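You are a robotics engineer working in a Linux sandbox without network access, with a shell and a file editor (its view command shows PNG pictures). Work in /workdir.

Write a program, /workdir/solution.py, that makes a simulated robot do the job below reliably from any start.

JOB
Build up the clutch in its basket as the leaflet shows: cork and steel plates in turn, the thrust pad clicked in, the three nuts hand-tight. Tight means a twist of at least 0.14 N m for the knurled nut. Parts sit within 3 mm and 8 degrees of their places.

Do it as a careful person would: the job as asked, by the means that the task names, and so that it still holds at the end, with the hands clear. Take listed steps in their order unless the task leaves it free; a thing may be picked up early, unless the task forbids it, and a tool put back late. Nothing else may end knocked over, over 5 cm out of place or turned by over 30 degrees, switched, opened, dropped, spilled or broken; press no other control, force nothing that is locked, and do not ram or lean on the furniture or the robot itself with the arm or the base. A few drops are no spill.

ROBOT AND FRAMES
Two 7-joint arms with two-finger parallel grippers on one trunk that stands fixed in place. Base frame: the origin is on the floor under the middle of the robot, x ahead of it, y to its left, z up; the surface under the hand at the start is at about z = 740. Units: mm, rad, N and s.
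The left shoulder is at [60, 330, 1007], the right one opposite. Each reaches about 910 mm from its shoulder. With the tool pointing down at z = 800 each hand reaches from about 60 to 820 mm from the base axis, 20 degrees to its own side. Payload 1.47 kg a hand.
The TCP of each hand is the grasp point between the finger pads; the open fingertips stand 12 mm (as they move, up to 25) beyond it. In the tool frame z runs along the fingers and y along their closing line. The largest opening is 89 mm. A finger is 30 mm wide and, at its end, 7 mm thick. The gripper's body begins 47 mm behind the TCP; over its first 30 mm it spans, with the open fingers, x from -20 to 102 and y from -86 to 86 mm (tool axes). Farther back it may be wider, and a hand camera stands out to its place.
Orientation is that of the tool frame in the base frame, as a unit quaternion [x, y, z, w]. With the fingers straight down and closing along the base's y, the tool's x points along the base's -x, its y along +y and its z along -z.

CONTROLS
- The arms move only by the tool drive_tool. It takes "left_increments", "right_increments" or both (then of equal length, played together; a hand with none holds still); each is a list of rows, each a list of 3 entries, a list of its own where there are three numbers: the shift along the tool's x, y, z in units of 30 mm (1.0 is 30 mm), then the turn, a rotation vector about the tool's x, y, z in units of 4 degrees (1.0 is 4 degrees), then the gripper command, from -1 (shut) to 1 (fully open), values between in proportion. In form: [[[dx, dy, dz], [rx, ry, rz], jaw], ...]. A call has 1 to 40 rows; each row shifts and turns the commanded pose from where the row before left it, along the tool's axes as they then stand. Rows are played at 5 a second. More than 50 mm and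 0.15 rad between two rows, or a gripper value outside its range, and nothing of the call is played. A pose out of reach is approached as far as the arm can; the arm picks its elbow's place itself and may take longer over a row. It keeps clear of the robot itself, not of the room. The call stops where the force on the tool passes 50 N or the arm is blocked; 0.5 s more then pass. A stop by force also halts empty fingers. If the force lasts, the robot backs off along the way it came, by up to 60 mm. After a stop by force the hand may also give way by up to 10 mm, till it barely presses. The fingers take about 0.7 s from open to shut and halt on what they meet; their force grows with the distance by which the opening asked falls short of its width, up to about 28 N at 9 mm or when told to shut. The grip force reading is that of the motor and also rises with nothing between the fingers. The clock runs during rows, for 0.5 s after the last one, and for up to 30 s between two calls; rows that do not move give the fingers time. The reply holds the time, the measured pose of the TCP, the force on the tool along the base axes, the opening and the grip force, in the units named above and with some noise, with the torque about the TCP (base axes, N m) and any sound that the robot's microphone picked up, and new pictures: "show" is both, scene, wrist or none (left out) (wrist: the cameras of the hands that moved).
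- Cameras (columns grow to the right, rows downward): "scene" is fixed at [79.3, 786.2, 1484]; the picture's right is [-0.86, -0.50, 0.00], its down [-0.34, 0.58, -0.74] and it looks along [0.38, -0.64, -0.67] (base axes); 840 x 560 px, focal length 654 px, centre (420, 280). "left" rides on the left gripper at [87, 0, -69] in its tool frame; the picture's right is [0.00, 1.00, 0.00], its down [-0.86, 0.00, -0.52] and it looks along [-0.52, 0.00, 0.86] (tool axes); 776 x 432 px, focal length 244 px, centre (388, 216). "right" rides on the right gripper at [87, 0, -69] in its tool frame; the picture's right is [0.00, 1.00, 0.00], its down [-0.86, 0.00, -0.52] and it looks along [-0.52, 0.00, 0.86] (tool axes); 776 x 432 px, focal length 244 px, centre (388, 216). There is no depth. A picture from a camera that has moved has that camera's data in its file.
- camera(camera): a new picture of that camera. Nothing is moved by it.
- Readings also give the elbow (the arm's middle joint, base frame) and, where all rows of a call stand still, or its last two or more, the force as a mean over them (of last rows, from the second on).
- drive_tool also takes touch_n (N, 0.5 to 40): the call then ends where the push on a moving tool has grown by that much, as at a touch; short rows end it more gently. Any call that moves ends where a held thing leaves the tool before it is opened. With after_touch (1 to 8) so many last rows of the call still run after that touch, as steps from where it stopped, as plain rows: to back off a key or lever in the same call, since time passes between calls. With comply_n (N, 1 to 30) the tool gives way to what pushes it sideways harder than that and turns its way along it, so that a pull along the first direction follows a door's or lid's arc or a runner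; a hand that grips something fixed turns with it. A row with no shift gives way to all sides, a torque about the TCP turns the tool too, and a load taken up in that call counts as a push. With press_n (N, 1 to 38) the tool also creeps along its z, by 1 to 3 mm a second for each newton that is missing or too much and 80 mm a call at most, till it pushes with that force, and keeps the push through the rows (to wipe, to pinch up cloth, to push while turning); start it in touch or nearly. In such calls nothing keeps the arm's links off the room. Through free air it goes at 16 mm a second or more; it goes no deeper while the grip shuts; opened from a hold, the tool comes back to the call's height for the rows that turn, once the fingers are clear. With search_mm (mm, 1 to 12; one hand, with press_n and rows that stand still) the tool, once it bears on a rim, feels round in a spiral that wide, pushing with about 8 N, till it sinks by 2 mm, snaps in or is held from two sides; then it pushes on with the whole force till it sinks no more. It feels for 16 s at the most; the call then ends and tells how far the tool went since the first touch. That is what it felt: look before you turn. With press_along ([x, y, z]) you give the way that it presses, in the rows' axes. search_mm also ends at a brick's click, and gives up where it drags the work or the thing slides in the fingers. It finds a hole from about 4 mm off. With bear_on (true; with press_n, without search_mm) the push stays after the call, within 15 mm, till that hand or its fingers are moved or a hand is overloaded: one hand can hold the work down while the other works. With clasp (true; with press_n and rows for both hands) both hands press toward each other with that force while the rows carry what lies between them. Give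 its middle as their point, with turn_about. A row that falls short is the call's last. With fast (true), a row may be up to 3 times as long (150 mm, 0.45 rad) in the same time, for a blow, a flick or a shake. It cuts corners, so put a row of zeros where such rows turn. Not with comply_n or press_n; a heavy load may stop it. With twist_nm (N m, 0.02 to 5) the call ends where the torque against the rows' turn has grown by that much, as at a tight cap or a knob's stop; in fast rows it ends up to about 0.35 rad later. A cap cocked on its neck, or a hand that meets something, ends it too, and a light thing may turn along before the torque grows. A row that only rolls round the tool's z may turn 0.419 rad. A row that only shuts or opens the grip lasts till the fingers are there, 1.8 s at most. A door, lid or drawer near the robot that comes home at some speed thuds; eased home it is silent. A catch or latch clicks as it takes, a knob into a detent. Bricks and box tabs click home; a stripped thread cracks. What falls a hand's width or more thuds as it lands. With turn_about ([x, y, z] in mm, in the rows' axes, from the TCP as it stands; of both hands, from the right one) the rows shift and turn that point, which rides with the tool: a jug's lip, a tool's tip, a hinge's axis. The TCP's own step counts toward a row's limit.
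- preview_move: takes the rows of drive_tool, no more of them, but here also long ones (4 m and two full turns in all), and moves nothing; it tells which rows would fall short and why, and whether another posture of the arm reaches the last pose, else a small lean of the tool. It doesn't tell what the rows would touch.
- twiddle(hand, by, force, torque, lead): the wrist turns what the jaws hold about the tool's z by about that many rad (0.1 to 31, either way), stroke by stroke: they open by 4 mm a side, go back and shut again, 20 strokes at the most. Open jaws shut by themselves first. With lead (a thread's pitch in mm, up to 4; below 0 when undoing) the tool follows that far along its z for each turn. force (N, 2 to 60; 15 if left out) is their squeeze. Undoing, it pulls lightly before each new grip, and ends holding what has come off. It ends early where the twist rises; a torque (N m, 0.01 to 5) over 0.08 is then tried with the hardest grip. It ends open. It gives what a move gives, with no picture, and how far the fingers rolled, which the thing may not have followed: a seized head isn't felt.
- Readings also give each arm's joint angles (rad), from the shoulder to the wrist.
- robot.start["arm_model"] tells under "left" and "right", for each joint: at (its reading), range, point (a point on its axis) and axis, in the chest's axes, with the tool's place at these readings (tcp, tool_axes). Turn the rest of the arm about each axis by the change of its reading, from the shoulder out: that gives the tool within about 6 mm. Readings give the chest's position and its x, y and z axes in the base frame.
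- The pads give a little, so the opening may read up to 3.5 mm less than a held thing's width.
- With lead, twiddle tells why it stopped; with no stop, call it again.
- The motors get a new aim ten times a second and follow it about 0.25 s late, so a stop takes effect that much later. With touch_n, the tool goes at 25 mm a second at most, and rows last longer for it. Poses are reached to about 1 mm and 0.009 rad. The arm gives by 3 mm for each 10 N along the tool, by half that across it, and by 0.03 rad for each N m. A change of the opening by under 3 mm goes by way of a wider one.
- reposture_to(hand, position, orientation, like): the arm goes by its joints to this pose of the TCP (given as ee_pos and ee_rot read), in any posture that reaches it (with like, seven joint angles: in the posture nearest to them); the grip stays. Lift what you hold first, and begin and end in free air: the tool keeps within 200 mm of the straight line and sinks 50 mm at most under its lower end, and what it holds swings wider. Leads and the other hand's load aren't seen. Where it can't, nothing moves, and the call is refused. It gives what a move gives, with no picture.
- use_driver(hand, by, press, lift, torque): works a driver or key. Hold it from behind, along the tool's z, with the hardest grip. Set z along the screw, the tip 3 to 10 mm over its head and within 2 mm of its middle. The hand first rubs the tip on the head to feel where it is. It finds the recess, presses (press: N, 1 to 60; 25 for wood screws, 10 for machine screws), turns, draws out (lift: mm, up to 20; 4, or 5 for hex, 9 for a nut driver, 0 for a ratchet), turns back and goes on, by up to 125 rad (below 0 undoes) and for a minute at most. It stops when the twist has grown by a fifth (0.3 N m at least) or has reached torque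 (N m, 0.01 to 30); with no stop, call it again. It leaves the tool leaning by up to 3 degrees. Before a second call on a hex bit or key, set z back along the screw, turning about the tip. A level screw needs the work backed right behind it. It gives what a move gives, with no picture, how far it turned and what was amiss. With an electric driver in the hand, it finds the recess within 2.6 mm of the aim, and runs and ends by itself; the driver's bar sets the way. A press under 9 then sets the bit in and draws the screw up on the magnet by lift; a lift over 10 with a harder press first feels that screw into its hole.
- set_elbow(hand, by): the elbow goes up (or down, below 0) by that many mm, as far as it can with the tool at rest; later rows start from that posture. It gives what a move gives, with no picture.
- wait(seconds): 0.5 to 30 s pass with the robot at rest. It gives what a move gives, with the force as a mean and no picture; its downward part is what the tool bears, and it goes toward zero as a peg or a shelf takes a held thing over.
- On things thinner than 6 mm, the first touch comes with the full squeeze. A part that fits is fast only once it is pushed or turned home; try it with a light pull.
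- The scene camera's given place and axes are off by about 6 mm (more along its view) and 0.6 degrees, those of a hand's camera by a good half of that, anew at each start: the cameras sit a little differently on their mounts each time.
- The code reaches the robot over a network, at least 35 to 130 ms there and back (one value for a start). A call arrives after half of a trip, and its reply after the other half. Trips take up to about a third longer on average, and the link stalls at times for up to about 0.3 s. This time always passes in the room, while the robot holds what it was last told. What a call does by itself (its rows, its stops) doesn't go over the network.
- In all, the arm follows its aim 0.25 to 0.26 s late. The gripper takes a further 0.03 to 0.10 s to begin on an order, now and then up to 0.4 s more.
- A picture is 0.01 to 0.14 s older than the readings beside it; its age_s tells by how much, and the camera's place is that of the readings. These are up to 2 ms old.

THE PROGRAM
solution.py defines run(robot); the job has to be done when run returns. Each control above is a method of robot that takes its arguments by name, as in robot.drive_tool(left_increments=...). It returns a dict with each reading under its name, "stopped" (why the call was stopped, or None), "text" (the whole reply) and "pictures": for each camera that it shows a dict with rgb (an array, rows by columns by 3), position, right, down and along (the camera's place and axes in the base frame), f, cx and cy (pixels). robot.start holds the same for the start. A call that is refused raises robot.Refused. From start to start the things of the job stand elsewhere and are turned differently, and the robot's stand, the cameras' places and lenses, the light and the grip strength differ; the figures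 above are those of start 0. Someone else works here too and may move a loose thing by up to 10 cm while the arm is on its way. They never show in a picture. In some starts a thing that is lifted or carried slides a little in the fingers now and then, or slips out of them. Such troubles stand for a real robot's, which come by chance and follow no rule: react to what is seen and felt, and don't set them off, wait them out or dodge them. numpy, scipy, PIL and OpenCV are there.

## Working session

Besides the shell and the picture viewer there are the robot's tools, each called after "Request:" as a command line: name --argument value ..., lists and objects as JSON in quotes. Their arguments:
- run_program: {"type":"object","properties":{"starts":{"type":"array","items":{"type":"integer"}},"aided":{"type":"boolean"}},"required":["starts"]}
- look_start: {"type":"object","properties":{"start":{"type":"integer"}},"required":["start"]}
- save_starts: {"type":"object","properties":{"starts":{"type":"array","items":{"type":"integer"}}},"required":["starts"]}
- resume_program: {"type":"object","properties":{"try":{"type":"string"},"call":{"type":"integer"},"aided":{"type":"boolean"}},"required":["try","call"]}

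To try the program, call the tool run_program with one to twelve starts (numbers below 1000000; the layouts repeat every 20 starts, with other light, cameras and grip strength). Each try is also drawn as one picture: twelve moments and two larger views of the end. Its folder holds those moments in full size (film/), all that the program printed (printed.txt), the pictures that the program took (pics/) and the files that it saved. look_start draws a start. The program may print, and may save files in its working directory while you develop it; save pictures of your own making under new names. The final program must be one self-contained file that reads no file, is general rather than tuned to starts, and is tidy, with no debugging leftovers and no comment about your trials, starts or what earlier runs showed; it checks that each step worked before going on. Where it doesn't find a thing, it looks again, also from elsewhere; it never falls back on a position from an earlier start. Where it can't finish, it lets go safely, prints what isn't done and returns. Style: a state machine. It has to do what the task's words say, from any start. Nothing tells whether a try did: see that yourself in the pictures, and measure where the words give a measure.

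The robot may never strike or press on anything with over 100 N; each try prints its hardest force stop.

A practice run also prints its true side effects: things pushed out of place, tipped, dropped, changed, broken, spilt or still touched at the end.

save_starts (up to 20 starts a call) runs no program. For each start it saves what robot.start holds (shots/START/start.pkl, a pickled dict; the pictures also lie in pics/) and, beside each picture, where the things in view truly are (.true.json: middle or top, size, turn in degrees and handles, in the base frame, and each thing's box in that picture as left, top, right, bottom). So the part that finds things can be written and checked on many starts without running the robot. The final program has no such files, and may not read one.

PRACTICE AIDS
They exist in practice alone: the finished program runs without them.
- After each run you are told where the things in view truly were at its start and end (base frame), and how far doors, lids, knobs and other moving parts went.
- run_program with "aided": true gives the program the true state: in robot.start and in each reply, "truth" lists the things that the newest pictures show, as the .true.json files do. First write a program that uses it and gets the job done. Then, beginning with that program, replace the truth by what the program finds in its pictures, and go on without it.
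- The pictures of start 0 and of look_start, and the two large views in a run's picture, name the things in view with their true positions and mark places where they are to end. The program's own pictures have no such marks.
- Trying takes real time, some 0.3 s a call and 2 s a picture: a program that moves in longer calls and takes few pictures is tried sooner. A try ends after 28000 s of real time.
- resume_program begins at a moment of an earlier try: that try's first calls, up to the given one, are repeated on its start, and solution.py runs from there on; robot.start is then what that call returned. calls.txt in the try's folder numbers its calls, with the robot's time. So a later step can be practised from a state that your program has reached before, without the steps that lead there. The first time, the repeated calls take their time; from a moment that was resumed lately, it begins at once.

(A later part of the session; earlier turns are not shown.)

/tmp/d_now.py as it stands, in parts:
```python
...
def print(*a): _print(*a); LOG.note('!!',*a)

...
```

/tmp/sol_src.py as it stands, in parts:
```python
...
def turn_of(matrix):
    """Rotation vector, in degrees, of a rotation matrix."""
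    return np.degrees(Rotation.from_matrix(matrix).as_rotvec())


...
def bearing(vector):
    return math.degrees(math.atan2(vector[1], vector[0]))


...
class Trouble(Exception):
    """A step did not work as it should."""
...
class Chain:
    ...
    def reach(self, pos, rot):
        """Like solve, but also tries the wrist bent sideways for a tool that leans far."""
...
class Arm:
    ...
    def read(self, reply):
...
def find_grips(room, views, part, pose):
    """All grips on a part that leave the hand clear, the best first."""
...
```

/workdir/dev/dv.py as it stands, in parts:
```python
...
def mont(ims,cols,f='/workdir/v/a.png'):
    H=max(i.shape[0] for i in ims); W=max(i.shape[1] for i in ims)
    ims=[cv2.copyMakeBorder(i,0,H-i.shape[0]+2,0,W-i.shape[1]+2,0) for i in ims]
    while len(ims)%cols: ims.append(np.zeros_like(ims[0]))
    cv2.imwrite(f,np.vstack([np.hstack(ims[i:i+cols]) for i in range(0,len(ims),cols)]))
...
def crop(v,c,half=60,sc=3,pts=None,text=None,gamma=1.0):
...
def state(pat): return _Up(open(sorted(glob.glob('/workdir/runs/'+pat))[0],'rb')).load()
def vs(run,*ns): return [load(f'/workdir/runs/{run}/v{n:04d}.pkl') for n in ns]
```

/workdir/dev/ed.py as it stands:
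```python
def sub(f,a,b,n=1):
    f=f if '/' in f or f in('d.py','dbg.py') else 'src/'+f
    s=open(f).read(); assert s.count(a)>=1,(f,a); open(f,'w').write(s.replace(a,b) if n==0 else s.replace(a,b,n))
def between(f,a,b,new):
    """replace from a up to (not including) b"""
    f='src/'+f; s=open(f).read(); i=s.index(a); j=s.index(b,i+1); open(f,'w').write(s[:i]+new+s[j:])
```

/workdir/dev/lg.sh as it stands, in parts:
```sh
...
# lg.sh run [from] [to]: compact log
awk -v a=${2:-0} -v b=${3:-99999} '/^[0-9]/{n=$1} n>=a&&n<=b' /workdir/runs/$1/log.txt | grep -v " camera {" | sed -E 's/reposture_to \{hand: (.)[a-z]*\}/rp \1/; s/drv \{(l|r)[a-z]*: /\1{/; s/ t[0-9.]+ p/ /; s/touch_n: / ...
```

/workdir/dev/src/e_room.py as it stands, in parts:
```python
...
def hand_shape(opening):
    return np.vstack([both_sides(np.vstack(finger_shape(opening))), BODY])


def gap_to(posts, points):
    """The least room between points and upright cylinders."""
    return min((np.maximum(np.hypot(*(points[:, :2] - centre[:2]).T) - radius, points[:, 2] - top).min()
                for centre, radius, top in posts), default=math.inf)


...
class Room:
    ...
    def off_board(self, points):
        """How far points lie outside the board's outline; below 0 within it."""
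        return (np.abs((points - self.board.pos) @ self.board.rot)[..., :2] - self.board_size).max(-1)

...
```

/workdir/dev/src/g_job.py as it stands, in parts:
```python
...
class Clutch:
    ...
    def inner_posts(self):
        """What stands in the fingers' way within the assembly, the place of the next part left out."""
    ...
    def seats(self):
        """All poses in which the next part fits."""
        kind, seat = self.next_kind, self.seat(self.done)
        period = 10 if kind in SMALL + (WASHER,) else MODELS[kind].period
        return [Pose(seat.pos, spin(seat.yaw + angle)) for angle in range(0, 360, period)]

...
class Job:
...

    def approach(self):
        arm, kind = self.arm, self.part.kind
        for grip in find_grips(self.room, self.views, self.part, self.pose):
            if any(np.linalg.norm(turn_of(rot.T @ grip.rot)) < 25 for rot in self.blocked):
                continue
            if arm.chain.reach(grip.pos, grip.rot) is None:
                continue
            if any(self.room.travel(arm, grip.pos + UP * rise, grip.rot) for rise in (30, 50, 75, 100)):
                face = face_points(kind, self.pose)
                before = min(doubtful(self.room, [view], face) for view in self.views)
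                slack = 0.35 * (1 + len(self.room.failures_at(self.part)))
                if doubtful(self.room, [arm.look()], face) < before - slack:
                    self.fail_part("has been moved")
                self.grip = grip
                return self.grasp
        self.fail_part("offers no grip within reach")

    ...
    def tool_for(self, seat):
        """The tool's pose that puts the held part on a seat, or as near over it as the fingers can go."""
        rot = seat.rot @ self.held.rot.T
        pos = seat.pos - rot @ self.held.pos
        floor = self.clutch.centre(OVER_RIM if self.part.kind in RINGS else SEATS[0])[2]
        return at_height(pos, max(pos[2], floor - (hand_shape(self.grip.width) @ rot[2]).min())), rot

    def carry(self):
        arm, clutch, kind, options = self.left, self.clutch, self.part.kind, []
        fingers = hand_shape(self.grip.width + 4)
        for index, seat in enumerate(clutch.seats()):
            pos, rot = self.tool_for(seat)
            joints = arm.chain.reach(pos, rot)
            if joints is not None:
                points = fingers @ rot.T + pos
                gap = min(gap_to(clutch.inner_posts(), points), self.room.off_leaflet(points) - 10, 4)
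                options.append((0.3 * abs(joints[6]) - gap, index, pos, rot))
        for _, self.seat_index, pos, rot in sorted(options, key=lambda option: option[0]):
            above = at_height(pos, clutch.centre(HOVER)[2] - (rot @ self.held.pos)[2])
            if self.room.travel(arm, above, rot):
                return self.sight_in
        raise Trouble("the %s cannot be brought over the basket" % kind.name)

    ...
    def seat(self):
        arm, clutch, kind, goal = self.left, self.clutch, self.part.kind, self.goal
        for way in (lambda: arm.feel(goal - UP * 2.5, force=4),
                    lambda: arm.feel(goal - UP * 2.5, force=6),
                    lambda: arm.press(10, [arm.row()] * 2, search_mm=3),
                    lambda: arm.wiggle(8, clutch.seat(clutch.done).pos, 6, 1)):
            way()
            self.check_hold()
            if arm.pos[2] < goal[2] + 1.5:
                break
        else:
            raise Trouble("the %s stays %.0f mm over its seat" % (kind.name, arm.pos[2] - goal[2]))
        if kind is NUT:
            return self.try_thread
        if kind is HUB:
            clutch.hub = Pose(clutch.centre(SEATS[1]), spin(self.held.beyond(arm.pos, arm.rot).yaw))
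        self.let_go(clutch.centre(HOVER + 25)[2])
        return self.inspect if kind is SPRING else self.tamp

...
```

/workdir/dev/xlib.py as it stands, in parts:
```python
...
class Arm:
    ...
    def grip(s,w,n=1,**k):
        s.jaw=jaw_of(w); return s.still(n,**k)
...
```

```bash
cd /workdir/dev; cat src/f_grips.py; cat src/d_models.py
```

```text
# ---------------------------------------------------------------- choosing a grip

# A hold, in the part's frame: the first closing line's direction and the angle to the next; how far out
# along that line and how high the fingertips go, and how much higher they may stay; the level of the
# part's own flange; the width held; and the lean and sideways offsets that leave the fingers room in the clutch.
Hold = namedtuple("Hold", "first period out height spare flange width lean offsets")
HOLDS = {
    WASHER: Hold(0, 15, 0, -3, 4, -99, 42, 12, (0,)),
    HUB: Hold(30, 60, 0, 10.5, 3, 4, 67.8, 24, (0,)),
    CORK_PLATE: Hold(0, 60, 43.6, -3.7, 4.2, -99, 22.8, 12, (0,)),
    STEEL_PLATE: Hold(0, 60, 40.3, -3.7, 4.2, -99, 17.3, 12, (0,)),
    PRESSURE_PLATE: Hold(-30, 120, 0, 9, 4, 8, 16.8, 0, (9.5,)),
    PAD: Hold(0, 15, 0, 7.5, 2, -99, 16, 0, (9.5,)),
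    SPRING: Hold(0, 15, 0, 10.5, 3, -99, 14, 0, (5, 0, 9.5)),
    NUT: Hold(0, 15, 0, 5.5, 1, -99, 19, 0, (0,)),
}
RINGS = (CORK_PLATE, STEEL_PLATE)
THIN = RINGS + (WASHER,)
PLAY = 13.0  # by how much the fingers stand wider than a part on their way in
Grip = namedtuple("Grip", "cost pos rot width ready grounded")
LEANS = np.arange(-78, 41, 2)
UPS_IN_TOOL = np.array([tool_down(0, lean)[2] for lean in LEANS])


def toppled(kind, pose):
    return kind in SMALL and pose.tilt > 12


def set_downs(part, held, width):
    """The leans at which a held small part touches down first, as (cost, lean, TCP height), best first."""
    kind = part.kind
    lowest = UPS_IN_TOOL @ held.point(UP * kind.height / 2) - extent(kind, held.axis[None], -UPS_IN_TOOL)[0]
    tips, *links = finger_shape(width)
    clear = (((tips @ UPS_IN_TOOL.T).min(0) > lowest)
             & ((np.vstack(links + [BODY]) @ UPS_IN_TOOL.T).min(0) > lowest + 9))
    upright = np.clip(UPS_IN_TOOL @ held.axis, -1, 1)
    tilts = np.degrees(np.arccos(upright if part.sided else np.abs(upright)))
    costs = tilts + 1.5 * np.abs(wrap(tilts, 90)) + 0.1 * np.abs(LEANS)
    return sorted(zip(costs[clear], LEANS[clear], -lowest[clear]))


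def doubtful(room, views, points):
    """The share of the points through which no view shows bare board or mat."""
    colours = np.array([view.colours_at(points) for view in views])
    free = (colours == MAT).any(0) | ((colours == WOOD).any(0) & (points[:, 2] > room.board_top))
    return 1 - free.mean()


def holds_on(kind, pose):
    """The holds that a part offers as it lies, each with the frame that it is given in."""
    if not toppled(kind, pose):
        return [(pose, HOLDS[kind])]
    level = spin(bearing(pose.axis))
    across = Hold(90, 15 if pose.tilt > 168 else 180, 0, -5, 2.5, -99, HOLDS[kind].width, 0, ())
    holds = [(Pose(pose.point(UP * (10.5 if kind is PAD else kind.height / 2)), level), across)]
    if abs(pose.tilt - 90) < 15:  # for a part that is hemmed in: by its ends, or askew
        middle = Pose(pose.point(UP * kind.height / 2), level)
        holds += [(middle, across._replace(first=0, width=kind.height)), (middle, across._replace(first=15, period=30))]
    return holds


def stances(kind, hold):
    """The ways to set the hand to a hold: closing line, side of the camera, lean and sideways offset."""
    offsets = (0,) if kind in RINGS + (HUB,) else (0, 5, 9.5, 12) + (-5, -9.5, -12) * (hold.period > 15)
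    leans = (0, 12, -12, 24, -24, 36, -36) + (-46, -54) * (kind in RINGS + SMALL)
    return itertools.product(range(hold.first, hold.first + 360, hold.period), (90, -90), leans, offsets)


def find_grips(room, views, part, pose):
    """All grips on a part that leave the hand clear, the best first."""
    kind, grips = part.kind, []
    posts = [post for post in room.posts(part) if apart(post.centre, pose.pos) < 250]
    for frame, hold in holds_on(kind, pose):
        hand = np.vstack([hand_shape(hold.width), hand_shape(hold.width + PLAY)])
        tip = finger_shape(hold.width + PLAY)[0]
        tips = both_sides(tip[tip[:, 2] == tip[:, 2].max()])
        for angle, side, lean, offset in stances(kind, hold):
            by_corners = kind in RINGS and lean < -40  # the only way to get hold of a plate that lies flat
            rot = frame.rot @ tool_down(angle + side, lean)
            pos = (frame.point(heading(angle) * hold.out + UP * hold.height)
                   - rot @ (-15 if by_corners else offset * np.sign(side), 0, tip_length(hold.width)))
            points = hand @ rot.T + pos
            sunk = (room.ground(points, margin=2.5) + 0.5 - points[:, 2]).max()
            lift = max(0, sunk, hold.flange + 1 - ((points - frame.pos) @ frame.axis).min())
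            grounded = kind in THIN and sunk > 1
            if lift > hold.spare + grounded or (kind in RINGS and grounded != by_corners):
                continue
            pos, points = pos + lift * frame.axis, points + lift * frame.axis
            gap = min(gap_to(posts, points), room.off_leaflet(points) + 3)
            if gap < 0:
                continue
            ready = abs(lean) <= hold.lean and offset in hold.offsets
            cost = hold.offsets.index(offset) + abs(lean) if ready else 20 + abs(offset) / 6
            cost += abs(lean) / 4 + max(0, 8 - gap)
            if kind not in (HUB, PRESSURE_PLATE):
                cost += 150 * doubtful(room, views, tips @ rot.T + pos)
            if kind in THIN:
                cost += 8 * abs(rot[:, 1] @ room.board.rot[:, 1]) + 3 * lift
            if kind in SMALL and not ready:
                ways = set_downs(part, pose.within(pos, rot), hold.width)
                cost += ways[0][0] if ways else math.inf
            if cost < math.inf:
                grips.append(Grip(cost, pos, rot, hold.width, ready, grounded))
    return sorted(grips, key=lambda grip: grip.cost)


def face_points(kind, pose):
    """Points on the face of a part that shows from above."""
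    if toppled(kind, pose):
        return pose.point(UP * kind.height * 0.6) + arc(2.5, 0.7 * kind.outer, 0, gap=1)[:, :3]
    level = kind.height - 1 if HOLDS[kind].flange < 0 else HOLDS[kind].flange
    return pose.point(arc(0.82 * kind.outer, level, 0, gap=1)[:, :3])


def outline_points(kind, pose):
    """Points round a part, for keeping it clear while it is carried."""
    return np.vstack([pose.point(arc(kind.outer + 6 * (kind is CORK_PLATE), z, 0, gap=8)[:, :3])
                      for z in (0, kind.height)])

STUD_RING = 21.0
RIM = repeat(6, arc(54.85, 64.4, 30, 12, 48), arc(52.5, 64.4, -30, 12, 48), flanks(52.2, 54.4, 9.8, 64.4, -30))
STUDS = repeat(3, arc(2.85, 57.6, 13, centre=(STUD_RING, 0), gap=1), post(STUD_RING, 4, 32, 44),
               post(STUD_RING, 3, 47, 56), first=60)
DRUM = np.vstack([arc(27.7, 24.9, -21), arc(30.3, 24.9, 3), arc(15.9, 12.7, 8),
                  repeat(6, arc(33.8, 22.4, 18, 11, 49), flanks(31, 33.5, 4.75, 22.4, -18)),
                  repeat(3, arc(9.5, 12.7, -12, 25, 95, gap=1), flanks(10, 12, 2.5, 12.7, -12))])
BOSS = np.vstack([arc(8.4, 17.6, 10, gap=1), arc(3.2, 18, -8, gap=1)])
HOLES = repeat(3, arc(4.5, 7.6, -7, centre=(STUD_RING, 0), gap=1), first=60)

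# per kind: the angle after which it repeats, its outline, and all its edges
Model = namedtuple("Model", "period outline edges")
MODELS = {
    BASKET: Model(60, np.vstack([arc(54.85, 64.4, 0, gap=4), arc(52.5, 64.4, 0, gap=4)]),
                  np.vstack([RIM, arc(8, 56, 10, gap=1)])),
    WASHER: Model(360, np.vstack([arc(21, 2.5, 0), arc(12.5, 2.5, 0)]),
                  np.vstack([arc(21, 4, 4, gap=1), arc(12.5, 4, -4, gap=1)])),
    HUB: Model(120, arc(49, 2.5, 0), np.vstack([arc(48.7, 3.5, 3.5), DRUM, STUDS])),
    CORK_PLATE: Model(60, np.vstack([arc(49, 2, 0), arc(35.5, 2, 0)]), np.vstack([
        arc(35.5, 3.8, -3), repeat(6, arc(49, 3.8, 3, 11, 49), line((55, -6, 3.8), (55, 6, 3.8), 3),
                                   flanks(50, 54.3, 7, 3.8, 3))])),
    STEEL_PLATE: Model(60, np.vstack([arc(49, 1, 0), arc(35, 1, 0)]), np.vstack([
        arc(49, 2, 2), repeat(6, arc(34.95, 2, -2, 9, 51), flanks(32.2, 34.3, 4, 2, 2),
                              line((31.8, -3.3, 2), (31.8, 3.3, 2), -2, gap=1.5))])),
    PRESSURE_PLATE: Model(120, arc(49, 6.5, 0), np.vstack([arc(49, 8, 8), HOLES, BOSS])),
}


def outline_images(views, kind):
    own = [kind.colour] + [METAL] * (kind is CORK_PLATE)
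    return [cv2.GaussianBlur(100 * np.isin(view.colours, own).astype(np.float32), (0, 0), 1) for view in views]


def find_turn(views, edges, pose, period):
    """The pose spun so that the edges that are not round fall into place."""
    across = np.abs((unit(edges[:, :2]) * edges[:, 3:5]).sum(1)) > 0.3
    return scan(views, edges[across], pose, spins(0, period)) if across.any() else pose


def measure_large(views, kind, guess):
    """The pose of a large part that lies near the guess, and the share of its edges that agree."""
    model, pose = MODELS[kind], Pose(guess, np.eye(3))
    if kind is BASKET:
        for span, step in ((26, 2), (2, 1)):
            shifts = np.arange(-span, span + 1, step)
            pose = scan(views, model.outline, pose, itertools.product(shifts, shifts))
    else:
        pose, _ = fit(views, model.outline, pose, (14, 7, 4), True, outline_images(views, kind))
    pose = find_turn(views, model.edges, pose, model.period)
    pose, share = fit(views, model.edges, pose, (3, 2, 1.5), tipping=kind is not BASKET)
    if pose.tilt < 80 / kind.outer:
        pose, share = fit(views, model.edges, Pose(pose.pos, spin(pose.yaw)), (1.5,))
    return pose, share


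def measure_held(view, kind, guess):
    """The pose of a large part in the fingers, where it may have slid; and the share of its edges that agree."""
    model = MODELS[kind]
    loose, _ = fit([view], model.outline, guess, (14, 7, 4), tipping=True)
    pivot = view.tool_pos + 22 * view.tool_rot[:, 2]
    starts = [guess, scan([view], model.edges, loose, spins(-15, 15.1))]
    for way in view.tool_rot.T:
        tipped = [Pose(pivot + rot @ (guess.pos - pivot), rot @ guess.rot)
                  for rot in (turn(angle * way) for angle in range(-14, 15))]
        starts += [max(tipped, key=lambda pose: edge_score([view], model.edges, pose)),
                   guess.moved(2.5 * way), guess.moved(-2.5 * way)]
    plain, *others = [fit([view], model.edges, start, (4, 2, 1.5), tipping=True) for start in starts]
    best = max(others, key=lambda pair: pair[1])
    return best if best[1] > plain[1] + 0.04 else plain


def key_contrast(views, basket):
    """Above 0 where the shaft's three dark keys lie along the basket's x, below 0 for 60 degrees on."""
    key = block((10.3, 11.3), (-0.7, 0.7), (40, 47), 1)
    light = [np.mean([np.log(view.sample(view.shades, view.project(basket.point(key @ spin(angle).T))) + 1)
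                      for view in views for angle in range(first, 360, 120)]) for first in (0, 60)]
    return light[1] - light[0]


# ---------------------------------------------------------------- measuring small parts by their outline

# the circles (radius, height) whose hull is the part
HULLS = {SPRING: [(7, 0.5), (7, 19.5)], NUT: [(9.5, 0.3), (9.5, 10.7)], PAD: [(2.8, 0), (8, 6.3), (8, 14.5)]}
NUT_FACE = np.vstack([arc(9.2, 11, 0, gap=1.5), arc(3, 11, 0, gap=0.5)])


def extent(kind, axes, ways):
    """How far a small part reaches from its middle, for each of its axes and each way."""
    along = axes @ ways.T
    across = np.sqrt(np.maximum(1 - along ** 2, 0))
    return np.max([radius * across + (z - kind.height / 2) * along for radius, z in HULLS[kind]], axis=0)


def grazing_planes(view, kind, middle, axis):
    """Normals of the planes through the camera that touch the part's blob, or None."""
    centre = view.project(middle)
    scale = view.focal / ((middle - view.place) @ view.axes[:, 2])
    angles = np.radians(np.arange(0, 360, 12))
    ring = np.c_[np.cos(angles), np.sin(angles), np.zeros_like(angles)]
    if axis is None:
        bounds = centre + 17 * scale * ring[:, :2]
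    else:
        frame = axis_frame(axis)
        bounds = np.vstack([view.project(middle + (ring * (radius + 2) + UP * (z - kind.height / 2) * 1.25) @ frame.T)
                            for radius, z in HULLS[kind]])
    window = cv2.fillConvexPoly(np.zeros_like(view.colours), cv2.convexHull(bounds.round().astype(np.int32)), 1)
    blob = (view.colours == kind.colour).astype(np.uint8)
    disc = cv2.getStructuringElement(cv2.MORPH_ELLIPSE, (5, 5))
    blob = cv2.morphologyEx(cv2.morphologyEx(blob, cv2.MORPH_CLOSE, disc) & window, cv2.MORPH_OPEN, disc)
    count, labels, stats, _ = cv2.connectedComponentsWithStats(blob)
    if count < 2 or stats[1:, 4].max() < 70 * scale ** 2:
        return None
    pixels = np.argwhere(labels == 1 + np.argmax(stats[1:, 4]))[:, ::-1]
    outermost = pixels[np.argmax(pixels @ ring[:, :2].T, axis=0)]
    beyond = outermost + 2.5 * ring[:, :2]
    true_edge = ~np.isin(view.sample(view.colours, beyond, smooth=False, outside=HIDDEN), (kind.colour, HIDDEN))
    offsets = ((outermost - view.middle) * ring[:, :2]).sum(1) + 0.3
    return unit(np.c_[ring[:, :2], -offsets / view.focal] @ view.axes.T)[true_edge]


def axis_frame(axis):
    """Axes whose z is the given one, reached from upright by the shortest turn."""
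    hinge = np.cross(UP, axis)
    if np.linalg.norm(hinge) < 1e-6:
        return np.diag([1.0, np.sign(axis[2]), np.sign(axis[2])])
    return turn(unit(hinge) * math.degrees(math.acos(np.clip(axis[2], -1, 1))))


def sphere(step):
    return np.array([heading(angle) * math.sin(math.radians(tilt)) + UP * math.cos(math.radians(tilt))
                     for tilt in range(0, 181, step)
                     for angle in np.linspace(0, 360, 1 + int(360 / step * math.sin(math.radians(tilt))), False)])


def fit_outline(views, kind, guess, floors, axes=sphere(5)):
    """The middle and the axis that best explain a small part's blobs, and how far off they are in mm."""
    middle, axis, cost = guess, None, math.inf
    plain = (np.abs(axes[:, 2]) > 0.999) | (np.abs(axes[:, 2]) < 0.001)
    for narrow in (False, False, True):
        planes = [(view, grazing_planes(view, kind, middle, axis if narrow else None)) for view in views]
        planes = [(view, normals) for view, normals in planes if normals is not None and len(normals) > 8]
        if len(planes) < min(2, len(views)):
            return guess, None, math.inf
        normals = np.vstack([normals for _, normals in planes])
        offsets = np.concatenate([normals @ (view.place - middle) for view, normals in planes])
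        slope = np.c_[normals, np.ones(len(normals))]
        wanted = offsets - extent(kind, axes, normals)
        weights = np.ones_like(wanted)
        for _ in range(5):
            normal = np.einsum("an,ni,nj->aij", weights, slope, slope, optimize=True) + np.diag([0.01] * 3 + [10])
            shifts = np.linalg.solve(normal, ((weights * wanted) @ slope)[..., None])[..., 0]
            misses = shifts @ slope.T - wanted
            weights = 1 / (1 + (misses / 0.5) ** 2)
        costs = np.minimum(np.abs(misses), 1.5).mean(1)
        lowest = middle[2] + shifts[:, 2:3] - extent(kind, axes, -UP[None])
        aloft = np.clip(np.abs(lowest - floors - 1).min(1) - 1.5, 0, 3)
        best = np.argmin(costs + 0.1 * aloft - 0.1 * plain)
        middle, axis, cost = middle + shifts[best, :3], axes[best], costs[best]
    return middle, axis, cost


def measure_small(views, kind, guess, floors):
    """The pose of a small part that rests near the guess, most likely on one of the floors; or None."""
    middle, axis, cost = fit_outline(views, kind, guess, floors)
    if kind is NUT and axis is not None:  # its wall mirrors the floor, so an upright nut is known by its face
        pose, share = fit(views, NUT_FACE, Pose(at_height(middle, middle[2] - 10), np.eye(3)), (6, 3, 2))
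        if share > 0.68:
            middle, axis, cost = pose.pos + UP * kind.height / 2, UP, 0.0
    if cost > 0.75:
        return None
    if kind is not PAD and axis[2] < 0:
        axis = -axis
    drops = middle[2] - extent(kind, axis[None], -UP[None])[0, 0] - floors
    drop = min(drops, key=abs)
    return Pose(middle - UP * drop * (abs(drop) < 3.5) - axis * kind.height / 2, axis_frame(axis))
```

```bash
cd /workdir/dev; grep -n "^#" ../runs/025_start167/log.txt | awk -F: '$1>1346' | grep -v "grasp-pic\|sight_in\|lower\|is_down\|follow" | cut -c1-170 | head -70; cat > q.py <<'E'
from dv import *
J=state('025_start167/st1044_approach.pk')
V=vs('025_start167',1040,1042,1044)
r=J.room; print(J.pose.pos,r.board.pos,r.board_size,r.off_board(J.pose.pos),[(p.kind.name,p.pos.round()) for p in r.parts])
G=find_grips(r,V,J.part,J.pose); print(len(G))
for g in G[:10]: print(round(g.cost,1),g.pos,g.rot[:,2],g.ready,J.left.chain.reach(g.pos,g.rot) is not None)
mont([crop(v,J.pose.pos,90,2.2) for v in V],3)
E
python3 q.py
```

```text
1347:# !! Trouble: the nut offers no grip within reach
1348:# == recover step 14 call 1044 
1352:# == survey step 14 call 1047 
1386:# find_parts [('nut', 265, -76, 0.95), ('nut', 265, -213, 0.95), ('nut', 270, -42, 0.94)]
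1387:# == choose step 14 call 1080 
1388:# == examine step 14 call 1080 
1397:# measure_small nut [270.6, -74.2, 750.2] yaw -82.6 tilt 90.0
1398:# == approach step 14 call 1088 
1401:# == grasp step 14 call 1090 cost 102.9 ready False grounded False
1414:# == set_down step 14 call 1101 
1418:# == put step 14 call 1104 
1423:# == choose step 14 call 1108 
1424:# == examine step 14 call 1108 
1434:# measure_small nut [365.7, -121.4, 752.4] yaw 0.0 tilt 0.0
1435:# == approach step 14 call 1117 
1438:# == grasp step 14 call 1119 cost 0.0 ready True grounded False
1449:# == carry step 14 call 1128 
1460:# == seat step 14 call 1136 
1462:# == try_thread step 14 call 1137 
1464:# == screw_on step 14 call 1138 
1524:# == inspect step 14 call 1197 
1532:# == choose step 15 call 1202 
1533:# == examine step 15 call 1202 
1542:# measure_small nut [268.1, -210.7, 740.4] yaw 0.0 tilt 0.0
1543:# == approach step 15 call 1210 
1546:# == grasp step 15 call 1212 cost 25.8 ready False grounded False
1557:# == set_down step 15 call 1221 
1559:# == put step 15 call 1222 
1564:# == choose step 15 call 1226 
1565:# == examine step 15 call 1226 
1574:# measure_small nut [366.3, -120.4, 752.4] yaw 0.0 tilt 0.0
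1575:# == approach step 15 call 1234 
1578:# == grasp step 15 call 1236 cost 0.0 ready True grounded False
1593:# == carry step 15 call 1249 
1603:# == seat step 15 call 1256 
1605:# == try_thread step 15 call 1257 
1607:# == screw_on step 15 call 1258 
1672:# == inspect step 15 call 1322 
1680:# == choose step 16 call 1327 
1681:# == examine step 16 call 1327 
1691:# measure_small nut [275.4, -42.6, 740.4] yaw 0.0 tilt 0.0
1692:# == approach step 16 call 1336 
1695:# == grasp step 16 call 1338 cost 22.0 ready False grounded False
1709:# == set_down step 16 call 1350 
1711:# == put step 16 call 1351 
1716:# == choose step 16 call 1355 
1717:# == examine step 16 call 1355 
1725:# measure_small nut [366.3, -121.3, 752.4] yaw 0.0 tilt 0.0
1726:# == approach step 16 call 1362 
1729:# == grasp step 16 call 1364 cost 0.0 ready True grounded False
1741:# == carry step 16 call 1374 
1754:# == seat step 16 call 1384 
1756:# == try_thread step 16 call 1385 
1758:# == screw_on step 16 call 1386 
1818:# == inspect step 16 call 1445 
1826:# == choose step 17 call 1450 
1827:# == withdraw step 17 call 1450 
1829:# !! The clutch is built up.
[275.46 -42.51 740.42] [441.    70.   752.72] [155. 394.] 10.539948729698608 [('nut', array([ 264., -209.,  748.])), ('nut', array([275., -43., 740.])), ('nut', array([265., -73., 748.]))]
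0
```

View /workdir/v/a.png

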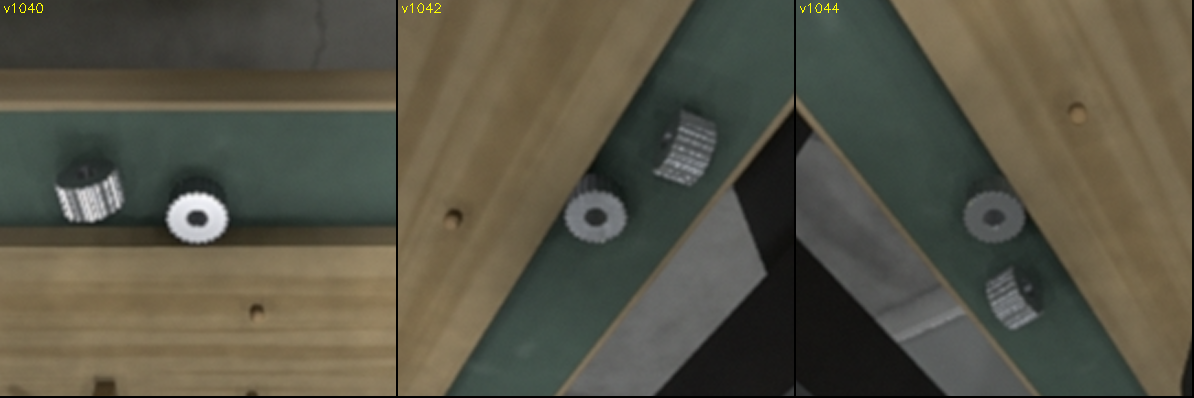

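```bash
cd /workdir/dev; cat > e.py <<'E'
from ed import *
sub('g_job.py','''        fingers = hand_shape(self.grip.width + 4)
''','''        fingers = np.vstack([hand_shape(self.grip.width), hand_shape(self.grip.width + 4)])
''')
sub('g_job.py','''                options.append((0.3 * abs(joints[6]) - gap, index, pos, rot))
''','''                options.append((0.3 * abs(joints[6]) - gap + 2 * self.was_blocked(rot), index, pos, rot))
''')
sub('g_job.py','''            if any(np.linalg.norm(turn_of(rot.T @ grip.rot)) < 25 for rot in self.blocked):
                continue
            if arm.chain.reach(grip.pos, grip.rot) is None:
                continue
''','''            if self.was_blocked(grip.rot) or arm.chain.reach(grip.pos, grip.rot) is None:
                continue
''')
sub('g_job.py','''    def approach(self):
''','''    def was_blocked(self, rot):
        """Tells whether the hand, turned about like this, has met something since the part was examined."""
        return any(np.linalg.norm(turn_of(other.T @ rot)) < 25 for other in self.blocked)

    def approach(self):
''')
sub('g_job.py','''        else:
            raise Trouble("the %s stays %.0f mm over its seat" % (kind.name, arm.pos[2] - goal[2]))
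''','''        else:
            self.blocked.append(arm.aim_rot)
            raise Trouble("the %s stays %.0f mm over its seat" % (kind.name, arm.pos[2] - goal[2]))
''')
E
python3 e.py; cat > q.py <<'E'
from dv import *
for run,pat in (('025_start167','st0910_carry'),('025_start167','st0966_carry')):
    J=state(run+'/'+pat+'.pk'); c=J.clutch
    for nm,f in (('old',hand_shape(J.grip.width+4)),('new',np.vstack([hand_shape(J.grip.width),hand_shape(J.grip.width+4)]))):
        o=[]
        for s in c.seats():
            pos,rot=J.tool_for(s); q=J.left.chain.reach(pos,rot)
            if q is not None: o.append((round(0.3*abs(q[6])-min(gap_to(c.inner_posts(),f@rot.T+pos),4),1),round(gap_to(c.inner_posts(),f@rot.T+pos),1),round(bearing(-rot[:,0]))))
        print(nm,[tuple(map(float,x)) for x in sorted(o)[:8]])
E
python3 q.py
F='grep -v camera'; sh(){ awk -v a=$2 -v b=$3 'NR>=a&&NR<=b' ../runs/025_start$1/log.txt | grep -v " camera {" | sed -E 's/reposture_to \{hand: (.)[a-z]*\}/rp \1/; s/drv \{(l|r)[a-z]*: /\1{/; s/ t[0-9.]+ p/ /; s/touch_n: /T/; s/ypr//; s/press_along: \[[^]]*\]//; s/turn_about: \[[^]]*\]//' | cut -c1-${W:-230}; }
echo 167; sh 167 755 778; echo ...; sh 167 815 872 | grep "^#"; echo 170; sh 170 698 706;  sh 170 707 860 | grep "^# [mf!]"; echo 179; sh 179 510 518; sh 179 519 600 | grep "^# [mf!]"
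```

```text
old [(-0.7, 0.7, 150.0), (-0.4, 1.2, -50.0), (-0.4, 1.3, -10.0), (1.1, -0.3, -60.0), (1.1, -0.3, 0.0), (3.0, -3.0, 140.0), (3.0, -2.9, 160.0), (3.0, -2.5, -120.0)]
new [(-0.3, 1.1, -10.0), (-0.2, 1.1, -50.0), (1.2, -0.5, -60.0), (1.2, -0.4, 0.0), (1.3, -1.3, 150.0), (3.0, -2.5, -120.0), (3.0, -2.5, 60.0), (3.3, -2.8, -110.0)]
old [(-0.7, 0.7, 150.0), (-0.1, 0.9, -50.0), (-0.0, 0.8, -10.0), (1.5, -0.7, -60.0), (1.5, -0.7, 0.0), (2.8, -2.8, 140.0), (2.9, -2.4, -120.0), (2.9, -2.4, 60.0)]
new [(0.1, 0.7, -50.0), (0.1, 0.7, -10.0), (1.2, -1.2, 150.0), (1.6, -0.8, -60.0), (1.7, -0.9, 0.0), (2.9, -2.4, -120.0), (2.9, -2.4, 60.0), (3.3, -2.9, -130.0)]
167
581 r{1} [634.8,-127.0,789.3] [-180.0,24.1,0.1] f[-0.6,0.5,0.5] w29.1 el-260 j[0.4,0.5,-0.1]
582 r{4,T3.0} [635.0,-126.8,788.5] [-180.0,24.1,0.1] f[0.2,0.1,0.3] w29.1 el-261 j[0.4,0.5,-0.1] | stopped in row 3 (right hand): TOUCH
583 r{1} [634.5,-127.2,802.8] [-180.0,24.0,0.1] f[0.0,0.6,0.5] w29.1 el-264 j[0.4,0.5,-0.0]
584 r{1} [634.8,-127.2,803.2] [-180.0,24.1,0.1] f[-0.2,-0.1,-0.8] w88.6 el-264 j[0.4,0.5,-0.0]
# == approach step 10 call 584 
585 r{1} [634.1,-127.2,831.4] [-180.0,24.1,0.1] f[-0.1,0.3,0.0] w88.6 el-271 j[0.3,0.4,-0.0]
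586 rp r [618.5,-127.3,830.8] [179.9,54.0,-0.2] f[0.6,0.3,0.7] w88.6 el-308 j[0.0,0.4,0.4]
587 r{2} [619.6,-125.7,798.5] [-179.9,54.0,-0.1] f[0.5,0.1,0.1] w88.6 el-309 j[0.0,0.5,0.4]
# == grasp step 10 call 588 cost 272.7 ready False grounded False
589 r{1} [619.3,-126.0,798.4] [-179.8,54.0,0.1] f[0.7,-0.2,0.1] w28.2 el-309 j[0.0,0.5,0.4]
590 r{3,T3.0} [618.2,-126.9,784.3] [-179.8,54.0,0.1] f[0.0,0.5,-0.4] w28.2 el-306 j[0.0,0.5,0.4]
591 r{1} [618.2,-126.9,784.5] [-179.8,54.0,0.1] f[-0.6,0.0,-0.3] w28.2 el-306 j[0.0,0.5,0.4]
592 r{4,T3.0} [618.9,-126.3,768.8] [-179.8,54.0,0.1] f[-1.3,0.4,-1.1] w28.2 el-305 j[0.0,0.6,0.4]
593 r{1} [618.8,-126.8,768.8] [-179.8,54.0,0.1] f[-1.0,-0.4,0.0] w28.2 el-306 j[0.0,0.6,0.4]
594 r{1} [618.5,-127.9,768.7] [-179.8,54.0,0.1] f[0.0,0.3,-0.4] w28.2 el-306 j[0.0,0.6,0.4]
595 r{2} [618.0,-127.6,769.2] [-179.9,54.0,-0.1] f[-0.9,1.0,2.4] w0.0 el-306 j[0.0,0.6,0.4]
# grasp-pic
597 r{1,T3.0} [618.1,-127.8,769.2] [-179.9,54.0,-0.1] f[-1.1,2.0,1.4] w0.0 el-306 j[0.0,0.6,0.4]
598 r{3} [618.5,-127.5,768.9] [-179.9,54.0,-0.1] f[-0.5,-0.4,-0.2] w22.8 el-306 j[0.0,0.6,0.4]
599 r{2} [617.6,-128.3,774.3] [-179.9,54.0,-0.1] f[0.6,0.4,0.4] w22.8 el-305 j[0.0,0.6,0.4]
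600 r{2} [617.6,-127.8,799.2] [-179.9,53.9,-0.1] f[-0.3,0.3,0.5] w22.8 el-305 j[0.0,0.5,0.4]
# !! Trouble: the thrust pad did not stay in the fingers
...
# find_parts [('nut', 265, -76, 0.95), ('nut', 267, -214, 0.95), ('spri', 489, 159, 0.95), ('nut', 271, -42, 0.94), ('spri', 600, 14, 0.93), ('spri', 448, 159, 0.91), ('thru', 633, -126, 0.91)]
# == choose step 10 call 637 
# == examine step 10 call 637 
# measure_small thrust pad [640.4, -126.8, 755.2] yaw 0.0 tilt 180.0
# == approach step 10 call 648 
# == grasp step 10 call 652 cost 164.2 ready False grounded False
# grasp-pic
# == set_down step 10 call 661 
# == put step 10 call 664 
# == choose step 10 call 668 
# == examine step 10 call 668 
# measure_small thrust pad [375.7, -122.5, 760.7] yaw -87.5 tilt 90.0
# == approach step 10 call 676 
# !! Trouble: the thrust pad has been moved
170
541 r{2} [516.7,-225.4,786.6] [115.2,-12.8,-6.0] f[-0.2,-0.1,-0.2] w16.5 el-319 j[0.0,0.3,0.1]
# grasp-pic
543 r{2} [516.9,-225.8,795.0] [115.2,-12.8,-6.0] f[-0.3,-0.4,-0.6] w15.8 el-320 j[0.0,0.3,0.1]
544 r{3} [517.1,-225.7,826.0] [115.2,-12.8,-5.9] f[0.3,0.2,-1.7] w15.8 el-320 j[0.0,0.2,0.1]
# == set_down step 9 call 544 
545 rp r [515.6,-28.7,823.4] [-92.6,0.0,-0.3] f[-1.0,0.5,-0.1] w0.0 el-244 j[0.5,0.4,0.1] | stopped (right hand): the held thing left the tool; the commanded pose is now the measured one
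# !! Trouble: the right arm was stopped on its way
# == recover step 9 call 545 
# find_parts [('pres', 529, -100, 0.89), ('spri', 636, 83, 0.96), ('spri', 406, 277, 0.95), ('thru', 756, -110, 0.88), ('spri', 411, 407, 0.87), ('nut', 418, -53, 0.87), ('nut', 753, 53, 0.86), ('nut', 407, 159, 0.81)]
# measure_large pressure plate [527.8, -98.3, 757.8] yaw 38.0 tilt 7.3 0.93
# measure_held pressure plate [-0.23,0.01,-0.22] [0.18,-0.19,0.31] 0.87
# follow True [649.8, 170.9, 752.1] yaw 30.0 tilt 0.0 [649.7, 170.7, 789.2] yaw -89.7 tilt 0.0
# measure_small thrust pad [761.1, -106.5, 740.1] yaw 0.0 tilt 0.0
# measure_small thrust pad None
# !! Trouble: the thrust pad is not where it was seen
179
397 r{2} [477.4,-273.8,781.1] [-69.9,0.0,0.2] f[-0.5,-0.2,0.5] w17.2 el-323 j[0.0,0.2,0.1]
# grasp-pic
399 r{2} [477.5,-274.0,788.9] [-69.9,0.0,0.2] f[0.4,0.2,-0.4] w17.2 el-321 j[0.0,0.2,0.1]
400 r{3} [476.8,-273.8,821.3] [-69.9,0.0,0.2] f[0.9,0.0,-0.7] w17.2 el-324 j[0.0,0.1,0.1]
# == set_down step 7 call 400 
401 rp r [406.6,-123.1,812.1] [94.0,-0.2,0.0] f[-0.6,-0.6,0.5] w0.2 el-304 j[0.0,0.1,0.5] | stopped (right hand): the held thing left the tool; the commanded pose is now the measured one
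# !! Trouble: the right arm was stopped on its way
# == recover step 7 call 401 
# find_parts [('pres', 358, -355, 0.96), ('stee', 389, -161, 0.95), ('cork', 514, 258, 0.74), ('spri', 245, 49, 0.98), ('spri', 376, 160, 0.96), ('spri', 590, 113, 0.95), ('nut', 605, -122, 0.94), ('thru', 460, -24, 0.94), ('nut',
# measure_large steel plate [390.1, -165.1, 757.0] yaw 43.8 tilt 5.6 0.94
```

```bash
cd /workdir/runs; python3 - <<'E'
import glob,re
tot=0
for f in sorted(glob.glob('0*/log.txt')):
    L=open(f).read().split('\n'); st=''; t0=None;p0=None; last=None
    for i,l in enumerate(L):
        if l.startswith('# =='): st=l[5:].split(' call')[0]
        m=re.search(r' t([\d.]+) p\[([^\]]*)\]',l)
        if m: last=(float(m[1]),[round(float(x)) for x in m[2].split(',')])
        if l.startswith('# grasp-pic'): t0=last
        if ('left the tool' in l or 'slipped' in l) and t0:
            print(f.split('/')[0],st,'t+%.1f'%(last[0]-t0[0]),t0[1],'->',last[1],'thud' if 'thud' in l else '', 'SLIPPED' if 'slipped' in l else '')
E
grep -c "grasp-pic" 025*/log.txt | tr '\n' ' '
```

```text
020_start5 grasp step 2 t+1.4 [357, 70, 777] -> [357, 69, 785]  
021_start25 grasp step 7 t+1.3 [360, 69, 778] -> [360, 69, 778]  
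021_start28 grasp step 3 t+2.4 [427, -107, 783] -> [427, -107, 824]  SLIPPED
021_start28 recover step 3 t+3.2 [427, -107, 783] -> [427, -107, 823]  
021_start28 carry step 3 t+6.2 [426, -108, 784] -> [601, 72, 890]  
021_start28 grasp step 3 t+2.2 [574, -122, 783] -> [574, -121, 788]  
021_start28 set_down step 3 t+6.3 [574, -120, 783] -> [650, -121, 813]  
021_start36 lower step 0 t+14.7 [508, 270, 786] -> [450, 170, 831]  
021_start36 lower step 0 t+14.7 [508, 270, 786] -> [450, 170, 831]  SLIPPED
021_start36 grasp step 3 t+2.9 [277, -8, 784] -> [277, -7, 824]  
021_start36 grasp step 3 t+2.9 [277, -8, 784] -> [277, -7, 824]  SLIPPED
021_start36 carry step 4 t+3.8 [271, 498, 785] -> [271, 498, 864]  
021_start36 grasp step 5 t+59.0 [338, 484, 784] -> [425, -175, 786]  
021_start39 grasp step 9 t+2.1 [365, -111, 794] -> [365, -110, 818]  
021_start39 grasp step 9 t+2.1 [365, -111, 794] -> [365, -110, 818]  SLIPPED
022_start65 approach step 3 t+34.0 [377, -107, 782] -> [358, 72, 780]  
022_start65 approach step 3 t+199.2 [377, -107, 782] -> [353, 70, 780]  
022_start65 approach step 3 t+230.6 [377, -107, 782] -> [359, 70, 779]  
022_start65 approach step 3 t+266.1 [377, -107, 782] -> [355, 69, 778]  
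022_start65 approach step 3 t+299.8 [377, -107, 782] -> [355, 68, 779]  
022_start65 approach step 3 t+363.1 [377, -107, 782] -> [345, 70, 778]  
022_start66 approach step 3 t+120.5 [326, -58, 782] -> [310, 119, 780]  
022_start66 approach step 3 t+154.6 [326, -58, 782] -> [311, 118, 778]  
022_start66 approach step 3 t+187.7 [326, -58, 782] -> [316, 117, 779]  
022_start66 approach step 3 t+255.4 [326, -58, 782] -> [312, 119, 779]  
022_start66 approach step 3 t+284.7 [326, -58, 782] -> [316, 120, 780]  
022_start66 approach step 3 t+320.9 [326, -58, 782] -> [320, 120, 779]  
022_start73 approach step 3 t+37.3 [326, -107, 781] -> [307, 71, 780]  
022_start73 approach step 3 t+109.0 [326, -107, 781] -> [310, 68, 779]  
022_start73 approach step 3 t+184.5 [326, -107, 781] -> [373, 68, 780]  
022_start73 approach step 3 t+214.7 [326, -107, 781] -> [300, 71, 779]  
022_start73 approach step 3 t+248.4 [326, -107, 781] -> [301, 72, 779]  
022_start73 approach step 3 t+378.5 [326, -107, 781] -> [300, 71, 779]  
022_start85 approach step 3 t+37.8 [376, -107, 781] -> [360, 68, 779]  
022_start85 approach step 3 t+108.1 [376, -107, 781] -> [359, 68, 778]  
022_start85 approach step 3 t+109.1 [376, -107, 781] -> [359, 68, 781]  
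022_start85 approach step 3 t+134.9 [376, -107, 781] -> [361, 69, 780]  
022_start85 approach step 3 t+161.7 [376, -107, 781] -> [362, 68, 780]  
022_start85 approach step 3 t+228.9 [376, -107, 781] -> [363, 70, 779]  
022_start85 approach step 3 t+292.2 [376, -107, 781] -> [365, 70, 779]  
022_start85 approach step 3 t+376.3 [376, -107, 781] -> [380, 70, 779]  
022_start85 approach step 3 t+418.4 [376, -107, 781] -> [382, 69, 780]  
023_start103 carry step 8 t+4.6 [471, 263, 782] -> [475, 176, 893]  
023_start103 grasp step 9 t+2.2 [362, -251, 794] -> [363, -250, 835]  SLIPPED
023_start103 recover step 9 t+3.3 [362, -251, 794] -> [363, -250, 835]  
023_start108 carry step 15 t+4.1 [464, -119, 783] -> [473, -112, 862]  
023_start112 put step 15 t+6.2 [453, -160, 780] -> [466, -65, 813]  SLIPPED
023_start112 recover step 15 t+7.0 [453, -160, 780] -> [466, -65, 813]  
023_start112 carry step 16 t+4.6 [452, -66, 782] -> [503, -28, 871]  
023_start118 carry step 10 t+6.4 [366, -60, 785] -> [491, 114, 898] thud 
023_start125 approach step 3 t+216.4 [377, -107, 781] -> [423, 103, 782]  
023_start125 approach step 3 t+368.6 [377, -107, 781] -> [396, 118, 780]  
023_start126 approach step 3 t+38.6 [327, -57, 782] -> [332, 156, 781]  
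023_start126 approach step 3 t+194.4 [327, -57, 782] -> [383, 117, 782]  
024_start140 set_down step 3 t+4.6 [377, -108, 781] -> [358, 70, 804]  
024_start140 recover step 3 t+5.4 [377, -108, 781] -> [358, 70, 804]  
024_start140 carry step 16 t+5.6 [414, -121, 783] -> [567, 60, 897]  
024_start144 set_down step 3 t+4.3 [358, 161, 780] -> [376, -29, 819]  
025_start170 set_down step 9 t+5.2 [517, -225, 787] -> [516, -29, 823]  
025_start179 set_down step 7 t+7.1 [477, -274, 781] -> [407, -123, 812]  
025_start160/log.txt:23 025_start162/log.txt:21 025_start164/log.txt:24 025_start165/log.txt:21 025_start167/log.txt:27 025_start169/log.txt:21 025_start170/log.txt:25 025_start171/log.txt:24 025_start173/log.txt:0 025_start175/log.txt:26 025_start176/log.txt:21 025_start179/log.txt:24 
```

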